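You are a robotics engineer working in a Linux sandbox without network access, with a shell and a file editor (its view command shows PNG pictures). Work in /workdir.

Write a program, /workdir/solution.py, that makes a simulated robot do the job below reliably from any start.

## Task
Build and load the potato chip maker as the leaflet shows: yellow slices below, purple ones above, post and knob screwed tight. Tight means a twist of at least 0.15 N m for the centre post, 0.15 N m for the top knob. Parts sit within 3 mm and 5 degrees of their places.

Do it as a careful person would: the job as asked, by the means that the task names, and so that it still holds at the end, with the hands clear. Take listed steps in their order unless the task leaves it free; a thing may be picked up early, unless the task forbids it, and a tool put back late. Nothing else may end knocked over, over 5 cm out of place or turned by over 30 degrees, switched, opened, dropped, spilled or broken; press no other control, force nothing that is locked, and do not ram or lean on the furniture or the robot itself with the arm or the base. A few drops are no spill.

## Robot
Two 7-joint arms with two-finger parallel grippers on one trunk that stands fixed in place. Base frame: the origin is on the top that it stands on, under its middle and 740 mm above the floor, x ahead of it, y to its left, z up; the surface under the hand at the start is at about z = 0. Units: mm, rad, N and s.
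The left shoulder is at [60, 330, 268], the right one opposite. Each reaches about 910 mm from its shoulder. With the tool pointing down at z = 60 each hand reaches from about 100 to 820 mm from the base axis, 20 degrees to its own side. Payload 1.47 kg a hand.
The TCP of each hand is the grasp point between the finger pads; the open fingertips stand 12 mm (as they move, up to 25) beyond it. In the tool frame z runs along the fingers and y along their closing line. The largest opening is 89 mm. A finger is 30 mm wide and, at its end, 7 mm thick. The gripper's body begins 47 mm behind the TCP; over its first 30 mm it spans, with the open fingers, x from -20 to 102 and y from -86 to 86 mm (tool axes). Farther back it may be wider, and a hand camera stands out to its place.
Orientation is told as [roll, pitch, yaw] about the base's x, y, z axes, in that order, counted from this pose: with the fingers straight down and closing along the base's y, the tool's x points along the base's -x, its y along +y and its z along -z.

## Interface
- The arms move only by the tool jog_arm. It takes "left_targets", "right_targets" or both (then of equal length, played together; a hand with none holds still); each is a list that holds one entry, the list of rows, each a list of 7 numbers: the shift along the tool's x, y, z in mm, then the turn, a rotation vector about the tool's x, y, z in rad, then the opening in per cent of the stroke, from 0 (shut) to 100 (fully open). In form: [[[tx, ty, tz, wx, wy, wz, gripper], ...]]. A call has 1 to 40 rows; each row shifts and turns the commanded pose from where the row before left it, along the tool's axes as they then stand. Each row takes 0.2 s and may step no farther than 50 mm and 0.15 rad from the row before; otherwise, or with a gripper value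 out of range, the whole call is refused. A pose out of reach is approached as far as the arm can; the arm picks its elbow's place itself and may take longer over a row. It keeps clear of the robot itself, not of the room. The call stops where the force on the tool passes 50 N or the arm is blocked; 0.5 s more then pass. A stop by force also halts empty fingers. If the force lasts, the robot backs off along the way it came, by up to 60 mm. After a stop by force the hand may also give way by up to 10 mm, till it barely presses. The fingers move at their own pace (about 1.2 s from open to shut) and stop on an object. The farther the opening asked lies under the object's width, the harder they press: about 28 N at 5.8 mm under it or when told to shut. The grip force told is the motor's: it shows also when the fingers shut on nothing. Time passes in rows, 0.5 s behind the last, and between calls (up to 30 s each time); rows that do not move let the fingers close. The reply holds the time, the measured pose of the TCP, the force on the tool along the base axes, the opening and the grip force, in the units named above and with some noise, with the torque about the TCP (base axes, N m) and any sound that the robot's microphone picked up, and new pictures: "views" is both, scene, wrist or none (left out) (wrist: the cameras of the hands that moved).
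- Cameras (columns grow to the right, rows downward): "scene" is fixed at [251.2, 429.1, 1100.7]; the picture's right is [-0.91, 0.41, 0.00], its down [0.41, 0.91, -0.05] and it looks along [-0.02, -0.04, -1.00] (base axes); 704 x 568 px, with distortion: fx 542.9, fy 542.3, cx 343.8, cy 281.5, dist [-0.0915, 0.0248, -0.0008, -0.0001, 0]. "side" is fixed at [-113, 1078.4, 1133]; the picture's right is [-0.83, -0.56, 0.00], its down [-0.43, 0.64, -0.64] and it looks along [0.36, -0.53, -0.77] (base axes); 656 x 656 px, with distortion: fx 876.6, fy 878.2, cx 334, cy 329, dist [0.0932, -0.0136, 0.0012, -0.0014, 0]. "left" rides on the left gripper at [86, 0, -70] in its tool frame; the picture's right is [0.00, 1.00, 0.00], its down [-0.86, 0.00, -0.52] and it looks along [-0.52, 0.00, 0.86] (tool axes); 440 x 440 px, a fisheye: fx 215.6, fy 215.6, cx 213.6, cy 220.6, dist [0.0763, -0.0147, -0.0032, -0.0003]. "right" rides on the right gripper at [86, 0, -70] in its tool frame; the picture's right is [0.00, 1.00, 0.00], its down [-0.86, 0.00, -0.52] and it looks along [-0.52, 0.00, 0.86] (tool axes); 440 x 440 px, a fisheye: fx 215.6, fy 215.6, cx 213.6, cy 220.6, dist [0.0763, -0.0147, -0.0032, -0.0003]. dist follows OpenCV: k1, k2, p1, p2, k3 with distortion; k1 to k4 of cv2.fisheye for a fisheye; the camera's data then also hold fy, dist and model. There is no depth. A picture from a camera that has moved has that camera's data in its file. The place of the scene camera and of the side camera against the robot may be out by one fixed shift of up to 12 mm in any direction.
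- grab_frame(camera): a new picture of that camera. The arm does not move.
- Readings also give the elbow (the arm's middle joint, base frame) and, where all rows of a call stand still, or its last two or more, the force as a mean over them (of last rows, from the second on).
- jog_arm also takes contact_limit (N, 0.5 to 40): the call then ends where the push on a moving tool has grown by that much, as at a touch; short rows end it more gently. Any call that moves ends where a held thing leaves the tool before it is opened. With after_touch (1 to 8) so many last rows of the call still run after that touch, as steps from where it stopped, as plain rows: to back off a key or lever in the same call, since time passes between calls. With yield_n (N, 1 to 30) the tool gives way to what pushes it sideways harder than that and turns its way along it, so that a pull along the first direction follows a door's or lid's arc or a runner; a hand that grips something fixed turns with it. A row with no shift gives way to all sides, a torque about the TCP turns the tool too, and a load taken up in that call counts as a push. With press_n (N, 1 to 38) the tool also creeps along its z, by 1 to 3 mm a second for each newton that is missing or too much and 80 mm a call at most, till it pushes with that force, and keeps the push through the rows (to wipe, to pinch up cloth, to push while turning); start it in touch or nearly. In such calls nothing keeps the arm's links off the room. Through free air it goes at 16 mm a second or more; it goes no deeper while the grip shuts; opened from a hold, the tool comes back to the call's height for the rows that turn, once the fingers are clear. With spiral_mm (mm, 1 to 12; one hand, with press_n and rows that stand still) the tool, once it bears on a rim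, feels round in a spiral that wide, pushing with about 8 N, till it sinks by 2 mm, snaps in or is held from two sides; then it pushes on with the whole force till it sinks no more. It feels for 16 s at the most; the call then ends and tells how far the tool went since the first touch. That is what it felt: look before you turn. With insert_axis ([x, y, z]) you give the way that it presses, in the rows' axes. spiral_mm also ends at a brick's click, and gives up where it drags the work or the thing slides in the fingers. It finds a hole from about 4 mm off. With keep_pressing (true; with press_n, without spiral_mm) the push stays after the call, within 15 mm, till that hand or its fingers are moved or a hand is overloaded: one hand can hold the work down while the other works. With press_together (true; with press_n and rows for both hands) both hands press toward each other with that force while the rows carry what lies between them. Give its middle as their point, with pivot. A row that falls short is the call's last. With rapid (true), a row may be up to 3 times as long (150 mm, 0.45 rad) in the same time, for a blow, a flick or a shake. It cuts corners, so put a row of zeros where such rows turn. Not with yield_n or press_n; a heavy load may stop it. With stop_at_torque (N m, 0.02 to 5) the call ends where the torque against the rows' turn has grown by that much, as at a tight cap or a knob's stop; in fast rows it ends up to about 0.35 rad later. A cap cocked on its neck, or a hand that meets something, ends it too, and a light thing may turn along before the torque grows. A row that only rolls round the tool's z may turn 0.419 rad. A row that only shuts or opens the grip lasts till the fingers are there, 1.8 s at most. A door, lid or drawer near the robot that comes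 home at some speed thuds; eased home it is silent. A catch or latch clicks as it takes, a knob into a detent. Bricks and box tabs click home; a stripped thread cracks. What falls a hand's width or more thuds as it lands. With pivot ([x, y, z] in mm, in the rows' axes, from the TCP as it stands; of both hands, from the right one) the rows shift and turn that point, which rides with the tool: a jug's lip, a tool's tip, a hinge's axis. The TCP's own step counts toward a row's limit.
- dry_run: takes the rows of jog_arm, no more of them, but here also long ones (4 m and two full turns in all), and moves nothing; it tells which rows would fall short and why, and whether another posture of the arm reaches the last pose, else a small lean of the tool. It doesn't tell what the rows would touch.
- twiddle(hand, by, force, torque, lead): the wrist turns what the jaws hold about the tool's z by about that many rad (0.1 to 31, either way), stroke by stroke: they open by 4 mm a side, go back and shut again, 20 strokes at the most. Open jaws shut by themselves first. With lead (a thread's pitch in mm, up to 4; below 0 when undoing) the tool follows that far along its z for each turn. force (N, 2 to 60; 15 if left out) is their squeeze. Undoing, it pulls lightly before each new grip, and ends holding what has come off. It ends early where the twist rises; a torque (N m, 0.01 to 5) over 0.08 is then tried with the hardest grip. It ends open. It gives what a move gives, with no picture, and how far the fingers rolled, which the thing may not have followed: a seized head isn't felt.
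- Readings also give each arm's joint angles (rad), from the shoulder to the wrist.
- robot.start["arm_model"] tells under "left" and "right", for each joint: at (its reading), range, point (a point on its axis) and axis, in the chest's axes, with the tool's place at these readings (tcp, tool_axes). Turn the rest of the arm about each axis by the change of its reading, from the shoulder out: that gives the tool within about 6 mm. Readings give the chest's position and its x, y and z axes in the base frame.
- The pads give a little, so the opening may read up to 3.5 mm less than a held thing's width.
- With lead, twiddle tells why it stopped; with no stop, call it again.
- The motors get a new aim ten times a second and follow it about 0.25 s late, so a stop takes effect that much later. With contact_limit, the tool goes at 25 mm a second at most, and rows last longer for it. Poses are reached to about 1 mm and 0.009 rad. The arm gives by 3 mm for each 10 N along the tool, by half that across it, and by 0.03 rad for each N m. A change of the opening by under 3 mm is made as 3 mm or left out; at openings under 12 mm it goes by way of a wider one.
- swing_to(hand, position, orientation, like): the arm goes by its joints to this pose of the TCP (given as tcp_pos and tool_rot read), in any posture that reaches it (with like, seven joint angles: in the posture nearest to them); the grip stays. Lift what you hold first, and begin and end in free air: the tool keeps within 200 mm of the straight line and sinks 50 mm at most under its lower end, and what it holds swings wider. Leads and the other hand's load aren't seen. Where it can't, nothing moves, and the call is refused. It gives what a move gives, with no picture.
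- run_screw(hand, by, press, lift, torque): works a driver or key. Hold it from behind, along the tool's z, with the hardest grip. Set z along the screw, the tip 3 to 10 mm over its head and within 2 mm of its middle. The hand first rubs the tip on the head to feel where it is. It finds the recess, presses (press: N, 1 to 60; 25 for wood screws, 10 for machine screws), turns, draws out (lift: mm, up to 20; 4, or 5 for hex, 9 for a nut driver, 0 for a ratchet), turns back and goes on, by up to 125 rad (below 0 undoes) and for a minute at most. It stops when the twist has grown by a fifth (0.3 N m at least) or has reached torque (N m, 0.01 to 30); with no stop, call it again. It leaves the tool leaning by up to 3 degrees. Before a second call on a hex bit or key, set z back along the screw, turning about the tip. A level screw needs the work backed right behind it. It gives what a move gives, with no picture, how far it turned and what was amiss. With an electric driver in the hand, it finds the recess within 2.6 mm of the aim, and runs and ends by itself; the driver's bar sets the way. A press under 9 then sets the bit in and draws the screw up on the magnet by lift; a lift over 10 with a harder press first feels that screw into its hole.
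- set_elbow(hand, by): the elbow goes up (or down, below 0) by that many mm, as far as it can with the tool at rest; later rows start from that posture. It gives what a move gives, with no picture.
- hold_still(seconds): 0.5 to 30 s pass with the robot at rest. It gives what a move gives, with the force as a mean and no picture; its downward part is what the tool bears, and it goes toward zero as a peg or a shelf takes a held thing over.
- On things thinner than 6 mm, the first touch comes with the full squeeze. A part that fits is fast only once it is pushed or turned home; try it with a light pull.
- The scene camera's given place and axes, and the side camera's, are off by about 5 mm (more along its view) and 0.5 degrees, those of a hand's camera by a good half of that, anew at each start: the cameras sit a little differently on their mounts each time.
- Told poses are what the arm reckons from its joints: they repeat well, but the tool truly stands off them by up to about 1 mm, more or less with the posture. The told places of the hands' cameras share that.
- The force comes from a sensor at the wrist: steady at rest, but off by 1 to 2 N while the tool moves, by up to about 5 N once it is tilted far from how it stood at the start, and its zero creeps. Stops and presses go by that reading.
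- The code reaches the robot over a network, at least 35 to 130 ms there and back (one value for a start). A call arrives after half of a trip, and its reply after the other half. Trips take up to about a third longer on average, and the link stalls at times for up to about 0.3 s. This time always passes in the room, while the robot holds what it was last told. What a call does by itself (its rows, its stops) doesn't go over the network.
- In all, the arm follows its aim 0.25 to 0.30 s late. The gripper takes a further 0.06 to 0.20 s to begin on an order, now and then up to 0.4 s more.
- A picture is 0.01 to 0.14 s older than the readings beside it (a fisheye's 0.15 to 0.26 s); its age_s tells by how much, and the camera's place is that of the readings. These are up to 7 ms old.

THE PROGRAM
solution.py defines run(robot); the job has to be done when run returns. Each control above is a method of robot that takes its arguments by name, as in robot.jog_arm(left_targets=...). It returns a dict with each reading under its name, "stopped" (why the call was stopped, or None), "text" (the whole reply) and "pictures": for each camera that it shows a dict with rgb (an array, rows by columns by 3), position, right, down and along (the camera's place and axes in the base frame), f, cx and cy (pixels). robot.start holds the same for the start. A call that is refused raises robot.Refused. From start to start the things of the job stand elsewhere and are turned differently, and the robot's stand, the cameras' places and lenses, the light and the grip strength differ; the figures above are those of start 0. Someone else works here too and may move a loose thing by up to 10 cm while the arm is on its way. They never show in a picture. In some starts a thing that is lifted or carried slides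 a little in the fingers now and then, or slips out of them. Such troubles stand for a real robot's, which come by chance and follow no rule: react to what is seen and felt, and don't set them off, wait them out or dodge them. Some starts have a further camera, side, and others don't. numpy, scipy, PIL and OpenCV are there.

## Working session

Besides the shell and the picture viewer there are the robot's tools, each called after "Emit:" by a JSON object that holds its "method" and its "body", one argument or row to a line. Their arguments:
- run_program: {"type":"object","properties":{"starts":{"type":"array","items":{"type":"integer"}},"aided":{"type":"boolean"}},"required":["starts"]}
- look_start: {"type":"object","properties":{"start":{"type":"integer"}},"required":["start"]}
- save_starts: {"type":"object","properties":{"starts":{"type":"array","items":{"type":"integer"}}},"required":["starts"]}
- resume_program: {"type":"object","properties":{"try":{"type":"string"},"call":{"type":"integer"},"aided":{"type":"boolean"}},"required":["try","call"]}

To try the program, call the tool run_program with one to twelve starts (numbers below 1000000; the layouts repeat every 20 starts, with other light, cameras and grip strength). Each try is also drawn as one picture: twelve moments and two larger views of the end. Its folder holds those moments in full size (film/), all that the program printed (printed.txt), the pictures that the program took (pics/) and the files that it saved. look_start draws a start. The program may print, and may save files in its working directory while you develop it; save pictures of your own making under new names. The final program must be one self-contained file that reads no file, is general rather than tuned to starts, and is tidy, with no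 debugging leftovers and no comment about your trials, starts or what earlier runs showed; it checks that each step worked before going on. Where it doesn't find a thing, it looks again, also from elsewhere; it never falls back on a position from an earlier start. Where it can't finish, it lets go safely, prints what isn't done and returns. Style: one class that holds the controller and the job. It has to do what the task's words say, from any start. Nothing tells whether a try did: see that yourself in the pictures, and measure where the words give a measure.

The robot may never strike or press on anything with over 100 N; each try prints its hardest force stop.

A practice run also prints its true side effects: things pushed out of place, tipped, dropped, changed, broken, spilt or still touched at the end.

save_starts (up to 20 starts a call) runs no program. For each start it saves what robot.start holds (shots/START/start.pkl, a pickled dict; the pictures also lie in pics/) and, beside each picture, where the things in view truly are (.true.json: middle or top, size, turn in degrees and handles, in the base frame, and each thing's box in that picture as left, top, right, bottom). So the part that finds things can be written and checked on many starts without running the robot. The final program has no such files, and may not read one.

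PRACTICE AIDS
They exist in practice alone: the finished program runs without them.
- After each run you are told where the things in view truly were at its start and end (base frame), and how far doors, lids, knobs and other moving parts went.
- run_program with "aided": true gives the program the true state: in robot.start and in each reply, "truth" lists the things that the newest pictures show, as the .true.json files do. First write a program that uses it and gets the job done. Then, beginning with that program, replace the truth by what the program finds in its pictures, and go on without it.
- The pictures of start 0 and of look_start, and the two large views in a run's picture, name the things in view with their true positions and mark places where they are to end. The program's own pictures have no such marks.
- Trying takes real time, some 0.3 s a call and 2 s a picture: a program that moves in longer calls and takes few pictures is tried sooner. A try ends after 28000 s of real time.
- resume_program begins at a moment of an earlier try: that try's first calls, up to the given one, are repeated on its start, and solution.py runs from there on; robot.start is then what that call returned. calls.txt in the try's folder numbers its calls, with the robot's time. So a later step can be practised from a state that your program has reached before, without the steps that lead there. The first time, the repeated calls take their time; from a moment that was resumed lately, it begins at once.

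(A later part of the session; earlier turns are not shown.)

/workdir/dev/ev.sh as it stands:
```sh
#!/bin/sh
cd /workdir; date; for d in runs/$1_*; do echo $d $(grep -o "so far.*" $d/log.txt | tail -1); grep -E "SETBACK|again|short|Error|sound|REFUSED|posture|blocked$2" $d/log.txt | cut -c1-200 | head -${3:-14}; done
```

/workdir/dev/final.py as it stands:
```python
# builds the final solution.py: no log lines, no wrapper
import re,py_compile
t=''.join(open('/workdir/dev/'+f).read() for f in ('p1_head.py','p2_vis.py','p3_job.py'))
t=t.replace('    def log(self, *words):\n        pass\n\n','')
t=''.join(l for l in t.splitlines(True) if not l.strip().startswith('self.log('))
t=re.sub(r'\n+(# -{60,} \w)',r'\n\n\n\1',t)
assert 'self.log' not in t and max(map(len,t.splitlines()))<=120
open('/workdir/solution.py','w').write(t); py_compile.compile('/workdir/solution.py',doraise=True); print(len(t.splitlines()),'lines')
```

Emit:
{"method": "run_program", "body": {
  "starts": [308,309,100,103,106,111,114,117],
  "aided": true
}}

```text
start 308: the program ran to its end; ended at 1329 s after 834 calls; force stops 1, the hardest at 50 N; side effects: none; picture: runs/037_start308/film.png
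truly, at the start (base frame, mm): drip dish middle [330.0, 0.0, 21.0], turned 86.0 degrees; slotted ring middle [234.0, -375.0, 13.0], turned -87.0 degrees; yellow potato slice middle [245.0, 340.0, 28.0], turned -82.0 degrees; yellow potato slice middle [288.0, 346.0, 28.0], turned -82.0 degrees; yellow potato slice middle [332.0, 352.0, 28.0], turned -82.0 degrees; yellow potato slice middle [376.0, 358.0, 28.0], turned -82.0 degrees; yellow potato slice middle [419.0, 364.0, 28.0], turned -82.0 degrees; yellow potato slice middle [463.0, 370.0, 28.0], turned -82.0 degrees; slotted ring middle [380.0, -278.0, 13.0], turned -87.0 degrees; purple potato slice middle [234.0, 419.0, 28.0], turned -82.0 degrees; purple potato slice middle [278.0, 425.0, 28.0], turned -82.0 degrees; purple potato slice middle [321.0, 431.0, 28.0], turned -82.0 degrees; purple potato slice middle [365.0, 437.0, 28.0], turned -82.0 degrees; purple potato slice middle [408.0, 443.0, 28.0], turned -82.0 degrees; purple potato slice middle [452.0, 449.0, 28.0], turned -82.0 degrees; centre post middle [401.0, -407.0, 49.0], turned 93.0 degrees
truly, at the end (base frame, mm): drip dish middle [328.0, 1.0, 21.0], turned 86.0 degrees; slotted ring middle [328.0, 2.0, 19.0], turned -21.0 degrees; yellow potato slice middle [374.0, -16.0, 35.0], turned 158.0 degrees; yellow potato slice middle [366.0, 33.0, 35.0], turned 38.0 degrees; yellow potato slice middle [290.0, -28.0, 35.0], turned -141.0 degrees; yellow potato slice middle [281.0, 20.0, 35.0], turned -21.0 degrees; yellow potato slice middle [321.0, 53.0, 35.0], turned -81.0 degrees; yellow potato slice middle [335.0, -47.0, 35.0], turned 99.0 degrees; slotted ring middle [328.0, 1.0, 95.0], turned -23.0 degrees; purple potato slice middle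 [376.0, -20.0, 111.0], turned 157.0 degrees; purple potato slice middle [335.0, -50.0, 111.0], turned 97.0 degrees; purple potato slice middle [369.0, 31.0, 111.0], turned -143.0 degrees; purple potato slice middle [288.0, -30.0, 111.0], turned 37.0 degrees; purple potato slice middle [322.0, 50.0, 111.0], turned -83.0 degrees; purple potato slice middle [282.0, 19.0, 111.0], turned 157.0 degrees; centre post middle [328.0, 1.0, 72.0], turned 143.0 degrees
Setback: the yellow slice slipped out of the fingers.
Setback: the fingers missed the slice's rim.
Setback: the yellow slice slipped out of the fingers.
Setback: the fingers missed the slice's rim.
Setback: the fingers missed the slice's rim.
Setback: the yellow slice slipped out of the fingers.
Setback: the purple slice slipped out of the fingers.
Setback: the purple slice slipped out of the fingers.

start 309: the program ran to its end; ended at 1092 s after 695 calls; force stops 0; side effects: none; picture: runs/037_start309/film.png
truly, at the start (base frame, mm): drip dish middle [357.0, 194.0, 21.0], turned -19.0 degrees; slotted ring middle [270.0, -244.0, 13.0], turned -100.0 degrees; yellow potato slice middle [225.0, 488.0, 28.0], turned -101.0 degrees; yellow potato slice middle [269.0, 480.0, 28.0], turned -101.0 degrees; yellow potato slice middle [312.0, 471.0, 28.0], turned -101.0 degrees; yellow potato slice middle [355.0, 463.0, 28.0], turned -101.0 degrees; yellow potato slice middle [398.0, 455.0, 28.0], turned -101.0 degrees; yellow potato slice middle [442.0, 447.0, 28.0], turned -101.0 degrees; slotted ring middle [434.0, -182.0, 13.0], turned -100.0 degrees; purple potato slice middle [240.0, 566.0, 28.0], turned -101.0 degrees; purple potato slice middle [284.0, 558.0, 28.0], turned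 -101.0 degrees; purple potato slice middle [327.0, 550.0, 28.0], turned -101.0 degrees; purple potato slice middle [370.0, 542.0, 28.0], turned -101.0 degrees; purple potato slice middle [413.0, 534.0, 28.0], turned -101.0 degrees; purple potato slice middle [457.0, 525.0, 28.0], turned -101.0 degrees; centre post middle [425.0, -313.0, 49.0], turned 80.0 degrees
truly, at the end (base frame, mm): drip dish middle [357.0, 194.0, 21.0], turned -19.0 degrees; slotted ring middle [270.0, -244.0, 13.0], turned -100.0 degrees; yellow potato slice middle [409.0, 199.0, 35.0], turned -175.0 degrees; yellow potato slice middle [387.0, 153.0, 35.0], turned 126.0 degrees; yellow potato slice middle [379.0, 241.0, 35.0], turned -115.0 degrees; yellow potato slice middle [336.0, 148.0, 35.0], turned 66.0 degrees; yellow potato slice middle [330.0, 234.0, 35.0], turned 125.0 degrees; yellow potato slice middle [498.0, -62.0, 1.0], turned -169.0 degrees; slotted ring middle [358.0, 194.0, 19.0], turned -55.0 degrees; purple potato slice middle [239.0, 567.0, 28.0], turned -101.0 degrees; purple potato slice middle [282.0, 559.0, 28.0], turned -101.0 degrees; purple potato slice middle [325.0, 550.0, 28.0], turned -101.0 degrees; purple potato slice middle [368.0, 542.0, 28.0], turned -101.0 degrees; purple potato slice middle [412.0, 534.0, 28.0], turned -101.0 degrees; purple potato slice middle [455.0, 525.0, 28.0], turned -101.0 degrees; centre post middle [425.0, -313.0, 49.0], turned 80.0 degrees
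Setback: the yellow slice slipped out of the fingers.
Setback: the fingers missed the yellow slice.
Setback: the yellow slice slipped out of the fingers.
Setback: the fingers met something on their way round the yellow slice.
Setback: the fingers met something on their way round the yellow slice.
Setback: the fingers met something on their way round the yellow slice.
Setback: the fingers met something on their way round the yellow slice.
Setback: the fingers met something on their way round the yellow slice.
Setback: the fingers met something on their way round the yellow slice.
Setback: the fingers met something on their way round the yellow slice.
Setback: the fingers met something on their way round the yellow slice.
Setback: the fingers met something on their way round the yellow slice.
Setback: the fingers met something on their way round the yellow slice.
Setback: the fingers met something on their way round the yellow slice.
Setback: the fingers met something on their way round the yellow slice.
Setback: the fingers met something on their way round the yellow slice.
Setback: the fingers met something on their way round the yellow slice.
Setback: the fingers met something on their way round the yellow slice.
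Setback: the fingers met something on their way round the yellow slice.
Setback: the fingers met something on their way round the yellow slice.
Setback: the fingers met something on their way round the yellow slice.
Setback: the fingers met something on their way round the yellow slice.
Not done: loading the yellow slices, screwing the centre post tight, checking the yellow slices, putting the upper ring on, screwing the top knob tight, loading the purple slices.

start 100: the program ran to its end; ended at 1000 s after 660 calls; force stops 0; side effects: none; picture: runs/037_start100/film.png
truly, at the start (base frame, mm): drip dish middle [322.0, 311.0, 21.0], turned 58.0 degrees; slotted ring middle [239.0, -54.0, 13.0], turned -89.0 degrees; yellow potato slice middle [214.0, 578.0, 28.0], turned -93.0 degrees; yellow potato slice middle [258.0, 576.0, 28.0], turned -93.0 degrees; yellow potato slice middle [302.0, 574.0, 28.0], turned -93.0 degrees; yellow potato slice middle [345.0, 571.0, 28.0], turned -93.0 degrees; yellow potato slice middle [389.0, 569.0, 28.0], turned -93.0 degrees; yellow potato slice middle [433.0, 567.0, 28.0], turned -93.0 degrees; slotted ring middle [389.0, 37.0, 13.0], turned -89.0 degrees; purple potato slice middle [218.0, 658.0, 28.0], turned -93.0 degrees; purple potato slice middle [262.0, 656.0, 28.0], turned -93.0 degrees; purple potato slice middle [306.0, 654.0, 28.0], turned -93.0 degrees; purple potato slice middle [350.0, 651.0, 28.0], turned -93.0 degrees; purple potato slice middle [394.0, 649.0, 28.0], turned -93.0 degrees; purple potato slice middle [438.0, 646.0, 28.0], turned -93.0 degrees; centre post middle [405.0, -93.0, 49.0], turned 91.0 degrees
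truly, at the end (base frame, mm): drip dish middle [322.0, 312.0, 21.0], turned 58.0 degrees; slotted ring middle [323.0, 312.0, 19.0], turned -33.0 degrees; yellow potato slice middle [368.0, 335.0, 35.0], turned -154.0 degrees; yellow potato slice middle [366.0, 284.0, 35.0], turned 147.0 degrees; yellow potato slice middle [326.0, 363.0, 35.0], turned -93.0 degrees; yellow potato slice middle [283.0, 339.0, 35.0], turned 147.0 degrees; yellow potato slice middle [320.0, 262.0, 35.0], turned 86.0 degrees; yellow potato slice middle [279.0, 290.0, 35.0], turned -153.0 degrees; slotted ring middle [323.0, 312.0, 95.0], turned -32.0 degrees; purple potato slice middle [367.0, 285.0, 111.0], turned 149.0 degrees; purple potato slice middle [368.0, 336.0, 111.0], turned -152.0 degrees; purple potato slice middle [322.0, 261.0, 111.0], turned 88.0 degrees; purple potato slice middle [325.0, 363.0, 111.0], turned -92.0 degrees; purple potato slice middle [278.0, 289.0, 111.0], turned -151.0 degrees; purple potato slice middle [281.0, 339.0, 111.0], turned 148.0 degrees; centre post middle [322.0, 312.0, 72.0], turned 128.0 degrees
Setback: the yellow slice slipped out of the fingers.
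Setback: the yellow slice slipped out of the fingers.
Setback: the yellow slice slipped out of the fingers.
Setback: the ring was moved.
Setback: the purple slice slipped out of the fingers.
Setback: the purple slice slipped out of the fingers.

start 103: the program ran to its end; ended at 1139 s after 716 calls; force stops 0; side effects: none; picture: runs/037_start103/film.png
truly, at the start (base frame, mm): drip dish middle [284.0, 331.0, 21.0], turned -132.0 degrees; slotted ring middle [181.0, -161.0, 13.0], turned -89.0 degrees; yellow potato slice middle [178.0, 624.0, 28.0], turned -96.0 degrees; yellow potato slice middle [222.0, 619.0, 28.0], turned -96.0 degrees; yellow potato slice middle [265.0, 615.0, 28.0], turned -96.0 degrees; yellow potato slice middle [309.0, 610.0, 28.0], turned -96.0 degrees; yellow potato slice middle [353.0, 606.0, 28.0], turned -96.0 degrees; yellow potato slice middle [397.0, 601.0, 28.0], turned -96.0 degrees; slotted ring middle [329.0, -68.0, 13.0], turned -89.0 degrees; purple potato slice middle [186.0, 704.0, 28.0], turned -96.0 degrees; purple potato slice middle [230.0, 699.0, 28.0], turned -96.0 degrees; purple potato slice middle [274.0, 694.0, 28.0], turned -96.0 degrees; purple potato slice middle [317.0, 690.0, 28.0], turned -96.0 degrees; purple potato slice middle [361.0, 685.0, 28.0], turned -96.0 degrees; purple potato slice middle [405.0, 681.0, 28.0], turned -96.0 degrees; centre post middle [346.0, -198.0, 49.0], turned 91.0 degrees
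truly, at the end (base frame, mm): drip dish middle [283.0, 331.0, 21.0], turned -130.0 degrees; slotted ring middle [284.0, 331.0, 19.0], turned -28.0 degrees; yellow potato slice middle [328.0, 358.0, 35.0], turned -147.0 degrees; yellow potato slice middle [328.0, 308.0, 35.0], turned 152.0 degrees; yellow potato slice middle [286.0, 280.0, 35.0], turned 92.0 degrees; yellow potato slice middle [282.0, 382.0, 35.0], turned -88.0 degrees; yellow potato slice middle [243.0, 305.0, 35.0], turned -147.0 degrees; yellow potato slice middle [241.0, 354.0, 35.0], turned 152.0 degrees; slotted ring middle [284.0, 331.0, 95.0], turned -27.0 degrees; purple potato slice middle [330.0, 308.0, 111.0], turned 153.0 degrees; purple potato slice middle [287.0, 281.0, 111.0], turned 93.0 degrees; purple potato slice middle [281.0, 382.0, 111.0], turned -87.0 degrees; purple potato slice middle [240.0, 354.0, 111.0], turned 153.0 degrees; purple potato slice middle [324.0, 358.0, 111.0], turned 33.0 degrees; purple potato slice middle [243.0, 304.0, 111.0], turned -147.0 degrees; centre post middle [283.0, 331.0, 72.0], turned 145.0 degrees
Setback: the yellow slice slipped out of the fingers.
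Setback: the yellow slice slipped out of the fingers.
Setback: the fingers met something on their way round the ring.
Setback: the purple slice slipped out of the fingers.
Setback: the purple slice slipped out of the fingers.
Setback: the purple slice slipped out of the fingers.
Setback: the purple slice slipped out of the fingers.
Setback: the place is out of reach.
Setback: the place is out of reach.
Setback: the place is out of reach.
Setback: the place is out of reach.

start 106: the program ran to its end; ended at 1116 s after 693 calls; force stops 0; side effects: none; picture: runs/037_start106/film.png
truly, at the start (base frame, mm): drip dish middle [289.0, -122.0, 21.0], turned 165.0 degrees; slotted ring middle [158.0, -586.0, 13.0], turned -104.0 degrees; yellow potato slice middle [190.0, 77.0, 28.0], turned -92.0 degrees; yellow potato slice middle [234.0, 75.0, 28.0], turned -92.0 degrees; yellow potato slice middle [278.0, 74.0, 28.0], turned -92.0 degrees; yellow potato slice middle [322.0, 73.0, 28.0], turned -92.0 degrees; yellow potato slice middle [366.0, 72.0, 28.0], turned -92.0 degrees; yellow potato slice middle [410.0, 70.0, 28.0], turned -92.0 degrees; slotted ring middle [325.0, -535.0, 13.0], turned -104.0 degrees; purple potato slice middle [192.0, 157.0, 28.0], turned -92.0 degrees; purple potato slice middle [236.0, 155.0, 28.0], turned -92.0 degrees; purple potato slice middle [280.0, 154.0, 28.0], turned -92.0 degrees; purple potato slice middle [324.0, 153.0, 28.0], turned -92.0 degrees; purple potato slice middle [368.0, 152.0, 28.0], turned -92.0 degrees; purple potato slice middle [412.0, 150.0, 28.0], turned -92.0 degrees; centre post middle [308.0, -665.0, 49.0], turned 76.0 degrees
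truly, at the end (base frame, mm): drip dish middle [288.0, -122.0, 21.0], turned 166.0 degrees; slotted ring middle [289.0, -122.0, 19.0], turned 28.0 degrees; yellow potato slice middle [287.0, -170.0, 35.0], turned -92.0 degrees; yellow potato slice middle [330.0, -148.0, 35.0], turned -32.0 degrees; yellow potato slice middle [331.0, -99.0, 35.0], turned 28.0 degrees; yellow potato slice middle [245.0, -95.0, 35.0], turned -32.0 degrees; yellow potato slice middle [290.0, -70.0, 35.0], turned -91.0 degrees; yellow potato slice middle [244.0, -145.0, 35.0], turned -152.0 degrees; slotted ring middle [288.0, -123.0, 95.0], turned -30.0 degrees; purple potato slice middle [289.0, -171.0, 111.0], turned -90.0 degrees; purple potato slice middle [330.0, -147.0, 111.0], turned -30.0 degrees; purple potato slice middle [330.0, -98.0, 111.0], turned 30.0 degrees; purple potato slice middle [243.0, -97.0, 111.0], turned -30.0 degrees; purple potato slice middle [288.0, -73.0, 111.0], turned -90.0 degrees; purple potato slice middle [245.0, -147.0, 111.0], turned 30.0 degrees; centre post middle [288.0, -122.0, 72.0], turned 159.0 degrees
Setback: the yellow slice slipped out of the fingers.
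Setback: the yellow slice slipped out of the fingers.
Setback: the purple slice slipped out of the fingers.
Setback: the purple slice slipped out of the fingers.

start 111: the program ran to its end; ended at 1210 s after 777 calls; force stops 0; side effects: none; picture: runs/037_start111/film.png
truly, at the start (base frame, mm): drip dish middle [340.0, 137.0, 21.0], turned 78.0 degrees; slotted ring middle [234.0, -412.0, 13.0], turned -87.0 degrees; yellow potato slice middle [225.0, 325.0, 28.0], turned -88.0 degrees; yellow potato slice middle [269.0, 326.0, 28.0], turned -88.0 degrees; yellow potato slice middle [313.0, 328.0, 28.0], turned -88.0 degrees; yellow potato slice middle [357.0, 329.0, 28.0], turned -88.0 degrees; yellow potato slice middle [401.0, 331.0, 28.0], turned -88.0 degrees; yellow potato slice middle [445.0, 332.0, 28.0], turned -88.0 degrees; slotted ring middle [380.0, -316.0, 13.0], turned -87.0 degrees; purple potato slice middle [223.0, 405.0, 28.0], turned -88.0 degrees; purple potato slice middle [267.0, 406.0, 28.0], turned -88.0 degrees; purple potato slice middle [311.0, 408.0, 28.0], turned -88.0 degrees; purple potato slice middle [355.0, 409.0, 28.0], turned -88.0 degrees; purple potato slice middle [399.0, 411.0, 28.0], turned -88.0 degrees; purple potato slice middle [443.0, 412.0, 28.0], turned -88.0 degrees; centre post middle [401.0, -445.0, 49.0], turned 93.0 degrees
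truly, at the end (base frame, mm): drip dish middle [339.0, 138.0, 21.0], turned 78.0 degrees; slotted ring middle [339.0, 139.0, 19.0], turned -4.0 degrees; yellow potato slice middle [390.0, 136.0, 35.0], turned 176.0 degrees; yellow potato slice middle [368.0, 182.0, 35.0], turned 56.0 degrees; yellow potato slice middle [289.0, 143.0, 35.0], turned -4.0 degrees; yellow potato slice middle [361.0, 95.0, 35.0], turned 116.0 degrees; yellow potato slice middle [311.0, 98.0, 35.0], turned -124.0 degrees; yellow potato slice middle [318.0, 183.0, 35.0], turned -64.0 degrees; slotted ring middle [339.0, 139.0, 95.0], turned -3.0 degrees; purple potato slice middle [390.0, 136.0, 111.0], turned 177.0 degrees; purple potato slice middle [312.0, 98.0, 111.0], turned 56.0 degrees; purple potato slice middle [366.0, 181.0, 111.0], turned -123.0 degrees; purple potato slice middle [289.0, 142.0, 111.0], turned 176.0 degrees; purple potato slice middle [362.0, 93.0, 111.0], turned -63.0 degrees; purple potato slice middle [317.0, 183.0, 111.0], turned 117.0 degrees; centre post middle [339.0, 138.0, 72.0], turned 175.0 degrees
Setback: the yellow slice slipped out of the fingers.
Setback: the yellow slice slipped out of the fingers.
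Setback: the yellow slice slipped out of the fingers.
Setback: the purple slice slipped out of the fingers.
Setback: the purple slice slipped out of the fingers.
Setback: the fingers met something on their way round the purple slice.

start 114: the program ran to its end; ended at 2183 s after 1424 calls; force stops 0; side effects: ch slice15 broken; picture: runs/037_start114/film.png
truly, at the start (base frame, mm): drip dish middle [328.0, 3.0, 21.0], turned -93.0 degrees; slotted ring middle [236.0, -413.0, 13.0], turned -90.0 degrees; yellow potato slice middle [240.0, 294.0, 28.0], turned -85.0 degrees; yellow potato slice middle [284.0, 298.0, 28.0], turned -85.0 degrees; yellow potato slice middle [328.0, 302.0, 28.0], turned -85.0 degrees; yellow potato slice middle [372.0, 306.0, 28.0], turned -85.0 degrees; yellow potato slice middle [416.0, 310.0, 28.0], turned -85.0 degrees; yellow potato slice middle [459.0, 314.0, 28.0], turned -85.0 degrees; slotted ring middle [386.0, -322.0, 13.0], turned -90.0 degrees; purple potato slice middle [233.0, 374.0, 28.0], turned -85.0 degrees; purple potato slice middle [277.0, 378.0, 28.0], turned -85.0 degrees; purple potato slice middle [321.0, 382.0, 28.0], turned -85.0 degrees; purple potato slice middle [364.0, 386.0, 28.0], turned -85.0 degrees; purple potato slice middle [408.0, 390.0, 28.0], turned -85.0 degrees; purple potato slice middle [452.0, 394.0, 28.0], turned -85.0 degrees; centre post middle [401.0, -452.0, 49.0], turned 90.0 degrees
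truly, at the end (base frame, mm): drip dish middle [328.0, 3.0, 21.0], turned -93.0 degrees; slotted ring middle [328.0, 4.0, 19.0], turned -20.0 degrees; yellow potato slice middle [337.0, -45.0, 35.0], turned -80.0 degrees; yellow potato slice middle [373.0, -12.0, 35.0], turned -20.0 degrees; yellow potato slice middle [291.0, -28.0, 35.0], turned -140.0 degrees; yellow potato slice middle [365.0, 36.0, 35.0], turned 39.0 degrees; yellow potato slice middle [319.0, 54.0, 35.0], turned -80.0 degrees; yellow potato slice middle [281.0, 21.0, 35.0], turned -20.0 degrees; slotted ring middle [329.0, 3.0, 95.0], turned -22.0 degrees; purple potato slice middle [375.0, -16.0, 111.0], turned -22.0 degrees; purple potato slice middle [336.0, -47.0, 111.0], turned 98.0 degrees; purple potato slice middle [369.0, 34.0, 111.0], turned -142.0 degrees; purple potato slice middle [290.0, -28.0, 111.0], turned 38.0 degrees; purple potato slice middle [322.0, 51.0, 111.0], turned 97.0 degrees; purple potato slice middle [357.0, 136.0, 1.0], turned 141.0 degrees; centre post middle [328.0, 3.0, 72.0], turned 170.0 degrees
Setback: the yellow slice slipped out of the fingers.
Setback: the yellow slice slipped out of the fingers.
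Setback: the purple slice slipped out of the fingers.
Setback: the purple slice slipped out of the fingers.
Setback: the fingers missed the slice's rim.
Setback: the fingers missed the slice's rim.
Setback: the fingers met something on their way round the purple slice.
Setback: the fingers missed the slice's rim.
Setback: the fingers missed the slice's rim.
Setback: the fingers missed the slice's rim.
Setback: the fingers missed the slice's rim.
Setback: the fingers missed the slice's rim.
Setback: the fingers missed the slice's rim.
Setback: the fingers missed the slice's rim.
Setback: the fingers missed the slice's rim.
Setback: the fingers missed the purple slice.
Setback: the purple slice slipped out of the fingers.
Setback: the fingers met something on their way round the purple slice.
Setback: the fingers met something on their way round the purple slice.
Setback: the fingers met something on their way round the purple slice.
Setback: the fingers met something on their way round the purple slice.
Setback: the fingers met something on their way round the purple slice.
Setback: the fingers missed the slice's rim.
Setback: the fingers missed the slice's rim.
Not done: loading the purple slices.

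start 117: the program ran to its end; ended at 1553 s after 1041 calls; force stops 0; side effects: none; picture: runs/037_start117/film.png
truly, at the start (base frame, mm): drip dish middle [362.0, -145.0, 21.0], turned -93.0 degrees; slotted ring middle [225.0, -593.0, 13.0], turned -83.0 degrees; yellow potato slice middle [232.0, 170.0, 28.0], turned -99.0 degrees; yellow potato slice middle [276.0, 163.0, 28.0], turned -99.0 degrees; yellow potato slice middle [319.0, 156.0, 28.0], turned -99.0 degrees; yellow potato slice middle [363.0, 149.0, 28.0], turned -99.0 degrees; yellow potato slice middle [406.0, 142.0, 28.0], turned -99.0 degrees; yellow potato slice middle [450.0, 135.0, 28.0], turned -99.0 degrees; slotted ring middle [363.0, -486.0, 13.0], turned -83.0 degrees; purple potato slice middle [245.0, 249.0, 28.0], turned -99.0 degrees; purple potato slice middle [289.0, 242.0, 28.0], turned -99.0 degrees; purple potato slice middle [332.0, 235.0, 28.0], turned -99.0 degrees; purple potato slice middle [375.0, 228.0, 28.0], turned -99.0 degrees; purple potato slice middle [419.0, 221.0, 28.0], turned -99.0 degrees; purple potato slice middle [462.0, 214.0, 28.0], turned -99.0 degrees; centre post middle [393.0, -613.0, 49.0], turned 97.0 degrees
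truly, at the end (base frame, mm): drip dish middle [362.0, -145.0, 21.0], turned -93.0 degrees; slotted ring middle [362.0, -144.0, 19.0], turned -27.0 degrees; yellow potato slice middle [365.0, -193.0, 35.0], turned -86.0 degrees; yellow potato slice middle [406.0, -166.0, 35.0], turned -27.0 degrees; yellow potato slice middle [403.0, -117.0, 35.0], turned 32.0 degrees; yellow potato slice middle [320.0, -172.0, 35.0], turned 33.0 degrees; yellow potato slice middle [360.0, -94.0, 35.0], turned -87.0 degrees; yellow potato slice middle [387.0, 147.0, 19.0], turned 158.0 degrees; slotted ring middle [363.0, -486.0, 13.0], turned -83.0 degrees; purple potato slice middle [245.0, 249.0, 28.0], turned -99.0 degrees; purple potato slice middle [289.0, 242.0, 28.0], turned -99.0 degrees; purple potato slice middle [332.0, 235.0, 28.0], turned -99.0 degrees; purple potato slice middle [376.0, 227.0, 28.0], turned -98.0 degrees; purple potato slice middle [419.0, 221.0, 28.0], turned -97.0 degrees; purple potato slice middle [462.0, 214.0, 28.0], turned -99.0 degrees; centre post middle [393.0, -613.0, 49.0], turned 97.0 degrees
Setback: the yellow slice slipped out of the fingers.
Setback: stopped in row 3 (left hand): the held thing left the tool; the commanded pose is now the measured one.
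Setback: the yellow slice slipped out of the fingers.
Setback: the yellow slice slipped out of the fingers.
Setback: the fingers missed the yellow slice.
Setback: the yellow slice slipped out of the fingers.
Setback: the fingers missed the slice's rim.
Setback: the fingers missed the slice's rim.
Setback: the fingers missed the slice's rim.
Setback: the fingers missed the slice's rim.
Setback: the fingers missed the yellow slice.
Setback: the yellow slice slipped out of the fingers.
Setback: the fingers missed the slice's rim.
Setback: the fingers missed the slice's rim.
Setback: the fingers missed the slice's rim.
Setback: the fingers missed the slice's rim.
Setback: the fingers missed the slice's rim.
Setback: the fingers missed the slice's rim.
Setback: the fingers missed the slice's rim.
Setback: the fingers missed the slice's rim.
Setback: the fingers missed the slice's rim.
Setback: the fingers missed the yellow slice.
Not done: loading the yellow slices, screwing the centre post tight, checking the yellow slices, putting the upper ring on, screwing the top knob tight, loading the purple slices.
```

```bash
cd /workdir; python3 dev/final.py; sh dev/ev.sh 037 "|pinch|stray truth" 40 | grep -v "slipped out\|sound" | cut -c1-150
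```

```text
1521 lines
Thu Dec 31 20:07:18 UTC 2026
runs/037_start100
[56 92.3] stray truth [353.0, 425.0, 22.0] 8 -115.0 [-3.0, 47.0]
[103 158.9] stray truth [347.0, 480.0, 22.0] 8 -124.0 [-3.0, 47.0]
[127 194.9] stray truth [345.0, 479.0, 22.0] 7 -121.0 [-3.0, 46.0]
[311 480.9] again ring [(array([315.1, -19.7,   3.8]), 0.94, 0.91)]
[311 480.9] SETBACK the ring was moved
[504 786.0] stray truth [363.0, 499.0, 22.0] 7 -128.0 [-3.0, 46.0]
[546 849.2] stray truth [339.0, 473.0, 22.0] 8 -114.0 [-3.0, 47.0]
runs/037_start103 so far': '47 N'}
[58 94.6] stray truth [342.0, 512.0, 22.0] 8 -123.0 [-3.0, 47.0]
[103 162.7] stray truth [326.0, 534.0, 22.0] 8 -104.0 [-3.0, 47.0]
[316 491.4] SETBACK the fingers met something on their way round the ring
[502 813.3] stray truth [407.0, 680.0, 28.0] 17 -98.0 [1.0, 55.0]
[563 910.4] stray truth [369.0, 683.0, 40.0] 112 64.0 [11.0, 69.0]
[563 910.4] stray truth [369.0, 683.0, 40.0] 112 64.0 [11.0, 69.0]
[585 946.9] stray truth [354.0, 624.0, 19.0] 90 -20.0 [18.0, 21.0]
[598 965.5] pinch 1.8 42.9 [1.4, 1.7, 1.6] [0.5, -0.1, -0.7] [359.6 630.   42.1] [-0. -0. -1.]
[613 989.6] SETBACK the place is out of reach
[614 991.1] SETBACK the place is out of reach
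[615 992.8]   jog_arm {'stopped': 'stopped in row 5 (left hand): the arm was blocked (hand on something outside); the commanded pose is now the measur
[615 992.8] SETBACK the place is out of reach
[616 993.8]   jog_arm {'stopped': 'stopped in row 2 (left hand): the arm was blocked (hand on something outside); the commanded pose is now the measur
[616 993.8] SETBACK the place is out of reach
[617 994.7]   jog_arm {'stopped': 'stopped in row 2 (left hand): the arm was blocked (hand on something outside); the commanded pose is now the measur
runs/037_start106
[71 109.8] stray truth [447.0, 76.0, 12.0] 110 -46.0 [-5.0, 30.0]
[88 134.9] pinch 1.8 42.5 [2.0, 2.0, 1.4] [0.6, -0.5, 0.8] [452.1  75.9  34. ] [-0. -0. -1.]
[145 226.7] stray truth [351.0, 41.0, 40.0] 8 -95.0 [15.0, 65.0]
[523 867.0] stray truth [302.0, -2.0, 1.0] 90 -100.0 [0.0, 3.0]
[534 882.7] pinch 1.8 42.5 [1.8, 2.0, 1.8] [0.3, -1.0, 0.4] [302.1  -2.   24.1] [ 0.  0. -1.]
[588 968.2] stray truth [346.0, 88.0, 40.0] 8 -94.0 [15.0, 65.0]
runs/037_start111
[105 159.9] stray truth [358.0, 264.0, 1.0] 90 53.0 [0.0, 3.0]
[118 180.0] pinch 1.8 42.8 [1.2, 1.3, 1.3] [0.6, 0.0, 2.5] [359.1 260.   24. ] [ 0. -0. -1.]
[122 184.6] pinch 2.3 42.4 [2.6, 2.0, 2.4] [-1.6, -0.2, 1.9] [359.  259.9  23.7] [-0. -0. -1.]
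[178 271.5] stray truth [379.0, 340.0, 19.0] 90 -44.0 [18.0, 21.0]
[188 287.9] pinch 1.8 42.0 [0.2, 0.2, 0.4] [-1.7, -0.3, 3.6] [388.9 340.7  43.2] [-0. -0. -1.]
[192 292.3] pinch 2.3 42.4 [0.1, 0.6, 0.3] [-0.8, -0.2, -0.3] [388.  340.9  41.6] [-0.  0. -1.]
[196 296.7] pinch 2.3 42.4 [1.8, 1.9, 1.6] [-0.5, -0.1, 0.7] [388.  340.9  41.7] [-0.  0. -1.]
[568 912.8] stray truth [437.0, 405.0, 40.0] 7 -97.0 [15.0, 65.0]
[609 976.2] stray truth [285.0, 274.0, 13.0] 122 -172.0 [-2.0, 27.0]
[619 988.4] SETBACK the fingers met something on their way round the purple slice
[631 1007.0] stray truth [285.0, 273.0, 12.0] 120 -172.0 [-2.0, 26.0]
[642 1022.1] pinch 1.8 42.8 [0.8, 1.2, 1.9] [-1.6, -0.3, 0.5] [284.3 264.2  30.5] [ 0.  0. -1.]
[646 1026.5] pinch 2.3 42.4 [1.3, 1.6, 1.5] [-1.4, -0.3, 0.4] [284.2 264.1  30.6] [ 0.  0. -1.]
runs/037_start114
[128 202.3] stray truth [407.0, 289.0, 40.0] 8 -87.0 [15.0, 65.0]
[128 202.3] stray truth [407.0, 289.0, 40.0] 8 -87.0 [15.0, 65.0]
[503 823.9] stray truth [423.0, 370.0, 33.0] 53 -111.0 [14.0, 53.0]
[516 840.6] pinch 1.8 42.4 [15.3, 0.1, 0.1] [-0.3, -0.2, 0.6] [416.2 376.   52.7] [ 0.  0. -1.]
[530 862.5] stray truth [423.0, 371.0, 33.0] 54 -110.0 [13.0, 53.0]
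[547 882.9] pinch 1.8 41.6 [0.1, 0.0, 0.0] [-0.3, -0.2, 0.7] [416.3 376.3  52.3] [-0. -0. -1.]
[551 887.2] pinch 2.3 41.6 [0.0, 0.1, 0.1] [-0.3, -0.2, 0.6] [416.3 376.3  52.3] [-0. -0. -1.]
[555 891.5] pinch 2.3 41.6 [0.1, 0.0, 0.0] [-0.3, -0.2, 0.6] [416.3 376.3  52.3] [-0. -0. -1.]
[559 895.8] pinch 2.7 41.6 [0.0, 0.1, 0.0] [-0.2, -0.2, 0.6] [416.3 376.3  52.3] [-0. -0. -1.]
[560 897.0] SETBACK the fingers missed the slice's rim
[614 993.6] stray truth [431.0, 370.0, 19.0] 90 -98.0 [18.0, 21.0]
[614 993.6] stray truth [431.0, 370.0, 19.0] 90 -98.0 [18.0, 21.0]
[628 1012.2] pinch 1.8 41.9 [0.0, 0.0, 0.1] [0.0, 0.2, 1.0] [440.8 370.8  41.7] [ 0.  0. -1.]
[632 1016.6] pinch 2.3 41.9 [0.1, 0.0, 0.0] [0.0, 0.3, 0.9] [440.8 370.8  41.7] [ 0.  0. -1.]
[636 1020.9] pinch 2.3 41.9 [0.1, 0.1, 0.1] [0.1, 0.5, 1.0] [440.7 370.8  41.7] [ 0.  0. -1.]
[640 1025.2] pinch 2.7 41.6 [1.1, 1.4, 1.1] [0.1, 0.4, 1.0] [440.7 370.9  41.7] [ 0.  0. -1.]
[641 1026.3] SETBACK the fingers missed the slice's rim
[653 1044.9] stray truth [431.0, 371.0, 19.0] 90 -97.0 [18.0, 21.0]
[661 1056.6] SETBACK the fingers met something on their way round the purple slice
[673 1075.2] stray truth [431.0, 371.0, 19.0] 90 -97.0 [18.0, 21.0]
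[689 1095.1] pinch 1.8 41.9 [0.8, 0.3, 0.4] [0.2, 0.3, 2.8] [439.1 373.3  42.5] [-0.  0. -1.]
[693 1099.4] pinch 2.3 41.9 [0.9, 0.9, 0.5] [0.3, 0.5, 2.5] [439.3 373.4  42.4] [-0. -0. -1.]
[697 1103.7] pinch 2.3 42.4 [0.5, 0.8, 0.2] [-0.6, 0.2, 1.5] [439.2 373.4  42.5] [-0. -0. -1.]
[701 1108.1] pinch 2.7 41.6 [0.3, 0.1, 0.6] [-0.5, -0.5, 3.5] [439.5 373.4  42.9] [-0. -0. -1.]
[702 1109.2] SETBACK the fingers missed the slice's rim
[757 1206.1] stray truth [431.0, 373.0, 19.0] 90 -97.0 [18.0, 21.0]
[757 1206.1] stray truth [431.0, 373.0, 19.0] 90 -97.0 [18.0, 21.0]
[769 1223.5] pinch 1.8 41.9 [0.1, 0.0, 0.0] [0.0, 0.1, 1.2] [441.5 373.2  42. ] [ 0.  0. -1.]
[773 1227.8] pinch 2.3 41.9 [0.1, 0.0, 0.1] [-0.1, 0.1, 1.1] [441.5 373.2  42. ] [ 0.  0. -1.]
[777 1232.4] pinch 2.3 41.9 [0.1, 0.1, 0.1] [-0.2, 0.3, 1.2] [441.5 373.2  42. ] [ 0.  0. -1.]
[781 1236.8] pinch 2.7 41.3 [0.9, 0.6, 0.5] [0.3, 0.2, 1.8] [441.5 373.2  42.2] [ 0.  0. -1.]
[782 1238.0] SETBACK the fingers missed the slice's rim
[794 1257.0] stray truth [431.0, 373.0, 19.0] 90 -96.0 [18.0, 21.0]
[811 1278.1] pinch 1.8 41.9 [0.2, 0.0, 0.3] [0.3, 0.1, 1.7] [440.  374.5  42.5] [-0.  0. -1.]
[815 1282.5] pinch 2.3 41.9 [0.0, 0.0, 0.1] [-0.1, 0.0, 0.4] [439.9 374.5  42.3] [-0.  0. -1.]
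[819 1286.8] pinch 2.3 41.9 [0.1, 0.1, 0.1] [-0.1, 0.1, 0.4] [439.9 374.5  42.2] [-0.  0. -1.]
runs/037_start117
[71 118.7] stray truth [425.0, -42.0, 1.0] 90 -96.0 [0.0, 3.0]
[71 118.7] stray truth [425.0, -42.0, 1.0] 90 -96.0 [0.0, 3.0]
[81 135.3] pinch 1.8 42.0 [1.4, 0.2, 0.5] [-0.3, 0.5, 2.8] [426.2 -31.7  26.2] [-0.  0. -1.]
[85 140.1] pinch 2.3 39.9 [0.9, 0.7, 1.3] [0.6, 0.1, 3.8] [426.9 -32.1  26.6] [-0. -0. -1.]
[89 144.4] pinch 2.3 42.3 [1.3, 0.7, 0.3] [-0.3, 0.4, 2.9] [426.3 -32.   25.9] [-0.  0. -1.]
[93 148.7] pinch 2.7 39.9 [2.4, 1.8, 2.3] [1.0, -0.1, 3.7] [426.1 -32.4  26.6] [-0. -0. -1.]
[94 149.8] SETBACK stopped in row 3 (left hand): the held thing left the tool; the commanded pose is now the measured one
[136 216.1] stray truth [423.0, -41.0, 1.0] 90 -92.0 [0.0, 3.0]
[136 216.1] stray truth [423.0, -41.0, 1.0] 90 -92.0 [0.0, 3.0]
[150 235.8] pinch 1.8 42.0 [0.4, 0.2, 0.3] [0.6, 0.0, 2.8] [424.1 -34.8  26.2] [ 0.  0. -1.]
[154 241.1] pinch 2.3 42.7 [0.0, 0.2, 0.0] [0.6, -0.9, 2.3] [424.4 -34.4  26.2] [ 0.01  0.   -1.  ]
[158 245.4] pinch 2.3 42.3 [1.8, 1.3, 1.7] [-1.4, 0.1, 4.3] [423.2 -34.8  26. ] [ 0.    0.01 -1.  ]
[174 267.9] stray truth [421.0, -41.0, 1.0] 90 -93.0 [0.0, 3.0]
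[184 284.9] pinch 1.8 42.7 [2.1, 0.9, 1.5] [0.2, -0.4, 0.2] [421.4 -34.5  24.5] [-0.  0. -1.]
[197 306.6] SETBACK the fingers missed the yellow slice
[263 427.1] stray truth [387.0, 186.0, 19.0] 90 137.0 [18.0, 21.0]
[263 427.1] stray truth [387.0, 186.0, 19.0] 90 137.0 [18.0, 21.0]
[279 447.9] pinch 1.8 42.0 [0.2, 0.0, 0.4] [-0.3, -1.5, 3.0] [385.5 182.5  44.6] [ 0. -0. -1.]
[283 452.8] pinch 2.3 41.6 [1.0, 0.1, 0.6] [-0.7, -1.4, 4.5] [385.8 182.4  44.8] [ 0. -0. -1.]
[287 457.1] pinch 2.3 42.0 [0.7, 1.4, 1.4] [0.3, -0.3, 1.7] [385.3 181.8  43.2] [ 0. -0. -1.]
[291 461.4] pinch 2.7 41.6 [1.2, 1.2, 0.6] [-0.8, -1.7, 3.5] [385.5 182.   44.7] [ 0.  0. -1.]
[292 463.3] SETBACK the fingers missed the slice's rim
[311 493.6] stray truth [390.0, 187.0, 19.0] 90 142.0 [18.0, 21.0]
[324 511.8] pinch 1.8 42.7 [0.7, 0.9, 1.1] [0.2, -0.4, 1.0] [381.6 192.   42.6] [ 0.  0. -1.]
[328 516.3] pinch 2.3 42.3 [1.5, 0.8, 1.3] [0.4, -0.4, 0.8] [381.6 192.   42.7] [ 0.  0. -1.]
[332 521.8] pinch 2.3 41.6 [0.1, 0.0, 0.6] [0.5, -0.1, 0.9] [382.2 191.6  44.3] [ 0.01 -0.   -1.  ]
[336 526.1] pinch 2.7 41.6 [0.0, 0.4, 0.2] [0.3, -0.2, 0.4] [382.2 191.6  44.3] [ 0.01 -0.01 -1.  ]
[337 527.3] SETBACK the fingers missed the slice's rim
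[351 549.8] stray truth [391.0, 188.0, 19.0] 90 143.0 [18.0, 21.0]
[364 567.8] pinch 1.8 42.0 [0.9, 0.9, 0.5] [0.0, -0.4, 3.8] [383.5 193.   43.5] [ 0. -0. -1.]
[368 572.8] pinch 2.3 42.0 [0.0, 0.1, 0.1] [-0.4, -1.1, 2.0] [384.1 192.2  44.1] [-0. -0. -1.]
[372 577.2] pinch 2.3 42.0 [0.3, 0.4, 0.2] [0.3, -0.5, 1.2] [384.2 192.2  44.4] [ 0. -0. -1.]
[376 581.7] pinch 2.7 41.3 [0.1, 0.5, 0.1] [0.5, -0.2, 2.4] [384.1 192.1  44.4] [ 0. -0. -1.]
[377 582.9] SETBACK the fingers missed the slice's rim
[440 689.0] stray truth [395.0, 192.0, 19.0] 90 141.0 [18.0, 21.0]
[440 689.0] stray truth [395.0, 192.0, 19.0] 90 141.0 [18.0, 21.0]
runs/037_start308
[72 121.3] stray truth [320.0, 130.0, 1.0] 90 -79.0 [0.0, 3.0]
[86 141.2] pinch 1.8 40.1 [0.7, 0.6, 0.8] [0.4, 0.4, 4.4] [325.  122.3  26.4] [ 0.   -0.01 -1.  ]
[90 146.3] pinch 2.3 42.2 [0.1, 0.1, 0.0] [0.2, -0.1, -0.1] [324.8 122.4  26.5] [ 0. -0. -1.]
[94 150.9] pinch 2.3 42.2 [0.1, 0.2, 0.0] [0.2, -0.5, -0.4] [324.9 122.4  26.4] [ 0. -0. -1.]
[98 155.6] pinch 2.7 41.1 [0.1, 0.2, 0.0] [0.4, -0.1, 0.1] [324.9 122.4  26.4] [ 0. -0. -1.]
[99 156.8] SETBACK the fingers missed the slice's rim
[113 177.9] stray truth [321.0, 130.0, 1.0] 90 -79.0 [0.0, 3.0]
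[124 196.0] pinch 1.8 42.2 [0.4, 0.7, 0.3] [0.4, 0.3, 3.5] [324.5 122.5  25.8] [ 0.01  0.   -1.  ]
[128 200.7] pinch 2.3 40.1 [1.5, 1.8, 1.6] [-0.8, 0.5, 5.0] [323.7 122.7  26.2] [-0.  0. -1.]
[167 262.0] stray truth [321.0, 131.0, 1.0] 90 -77.0 [0.0, 3.0]
[167 262.0] stray truth [321.0, 131.0, 1.0] 90 -77.0 [0.0, 3.0]
[177 279.0] pinch 1.8 42.2 [0.8, 0.3, 0.7] [0.1, -0.2, 3.3] [323.9 122.3  25.8] [ 0. -0. -1.]
[181 284.1] pinch 2.3 40.8 [0.7, 0.5, 0.2] [0.1, 0.2, 1.7] [323.9 122.4  26.5] [ 0. -0. -1.]
[185 288.6] pinch 2.3 41.5 [0.0, 0.1, 0.0] [0.3, -0.1, 0.2] [323.9 122.4  26.5] [ 0. -0. -1.]
[189 293.1] pinch 2.7 41.5 [0.1, 0.1, 0.1] [0.2, -0.1, 0.4] [323.9 122.4  26.4] [ 0. -0. -1.]
[190 294.4] SETBACK the fingers missed the slice's rim
[204 315.3] stray truth [321.0, 131.0, 1.0] 90 -78.0 [0.0, 3.0]
[218 336.2] pinch 1.8 42.5 [1.1, 1.0, 1.0] [-0.7, 0.3, 3.3] [324.4 126.5  25.7] [-0. -0. -1.]
[222 341.1] pinch 2.3 41.5 [0.1, 0.7, 0.8] [-0.3, 0.2, 3.0] [324.  126.6  26.2] [-0. -0. -1.]
[226 345.6] pinch 2.3 41.5 [0.8, 0.4, 0.3] [0.1, -0.2, 2.8] [324.  126.2  26. ] [-0. -0. -1.]
[230 350.1] pinch 2.7 39.1 [1.0, 0.9, 1.1] [-0.7, 0.3, 4.6] [324.1 126.1  26.3] [-0. -0. -1.]
[231 351.9] SETBACK the fingers missed the slice's rim
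[245 372.9] stray truth [321.0, 131.0, 1.0] 90 -78.0 [0.0, 3.0]
[259 393.1] pinch 1.8 42.5 [1.4, 1.5, 1.4] [-0.1, -0.3, 0.3] [321.3 131.4  24.4] [-0. -0. -1.]
[693 1119.3] stray truth [411.0, 353.0, 40.0] 8 -96.0 [15.0, 65.0]
[735 1182.1] stray truth [383.0, 338.0, 40.0] 8 -64.0 [15.0, 65.0]
runs/037_start309
[60 87.5] stray truth [416.0, 427.0, 19.0] 90 -138.0 [18.0, 21.0]
[73 105.9] pinch 1.8 42.4 [1.9, 1.5, 2.2] [0.2, 0.0, 0.6] [423.6 427.8  41.5] [ 0. -0. -1.]
[87 125.9] SETBACK the fingers missed the yellow slice
[142 217.6] stray truth [498.0, -62.0, 1.0] 90 -169.0 [0.0, 3.0]
[142 217.6] stray truth [498.0, -62.0, 1.0] 90 -169.0 [0.0, 3.0]
[148 226.7] SETBACK the fingers met something on their way round the yellow slice
[162 249.1] stray truth [498.0, -62.0, 1.0] 90 -169.0 [0.0, 3.0]
[170 260.5] SETBACK the fingers met something on their way round the yellow slice
[184 282.1] stray truth [498.0, -62.0, 1.0] 90 -169.0 [0.0, 3.0]
[190 291.7] SETBACK the fingers met something on their way round the yellow slice
[246 389.2] stray truth [498.0, -62.0, 1.0] 90 -169.0 [0.0, 3.0]
[246 389.2] stray truth [498.0, -62.0, 1.0] 90 -169.0 [0.0, 3.0]
[252 398.3] SETBACK the fingers met something on their way round the yellow slice
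[266 421.9] stray truth [498.0, -62.0, 1.0] 90 -169.0 [0.0, 3.0]
[272 431.0] SETBACK the fingers met something on their way round the yellow slice
[286 451.2] stray truth [498.0, -62.0, 1.0] 90 -169.0 [0.0, 3.0]
[292 461.0] SETBACK the fingers met something on their way round the yellow slice
[343 546.5] stray truth [498.0, -62.0, 1.0] 90 -169.0 [0.0, 3.0]
[343 546.5] stray truth [498.0, -62.0, 1.0] 90 -169.0 [0.0, 3.0]
[351 557.1] SETBACK the fingers met something on their way round the yellow slice
[365 578.6] stray truth [498.0, -62.0, 1.0] 90 -169.0 [0.0, 3.0]
[371 588.6] SETBACK the fingers met something on their way round the yellow slice
[385 610.2] stray truth [498.0, -62.0, 1.0] 90 -169.0 [0.0, 3.0]
[394 622.3] SETBACK the fingers met something on their way round the yellow slice
[448 708.4] stray truth [498.0, -62.0, 1.0] 90 -169.0 [0.0, 3.0]
[448 708.4] stray truth [498.0, -62.0, 1.0] 90 -169.0 [0.0, 3.0]
[455 719.9] SETBACK the fingers met something on their way round the yellow slice
[469 740.4] stray truth [498.0, -62.0, 1.0] 90 -169.0 [0.0, 3.0]
[475 749.8] SETBACK the fingers met something on their way round the yellow slice
[489 770.8] stray truth [498.0, -62.0, 1.0] 90 -169.0 [0.0, 3.0]
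[498 783.1] SETBACK the fingers met something on their way round the yellow slice
[555 880.3] stray truth [498.0, -62.0, 1.0] 90 -169.0 [0.0, 3.0]
[555 880.3] stray truth [498.0, -62.0, 1.0] 90 -169.0 [0.0, 3.0]
[561 890.9] SETBACK the fingers met something on their way round the yellow slice
[575 911.7] stray truth [498.0, -62.0, 1.0] 90 -169.0 [0.0, 3.0]
[582 922.3] SETBACK the fingers met something on their way round the yellow slice
[596 943.9] stray truth [498.0, -62.0, 1.0] 90 -169.0 [0.0, 3.0]
[604 955.3] SETBACK the fingers met something on their way round the yellow slice
```

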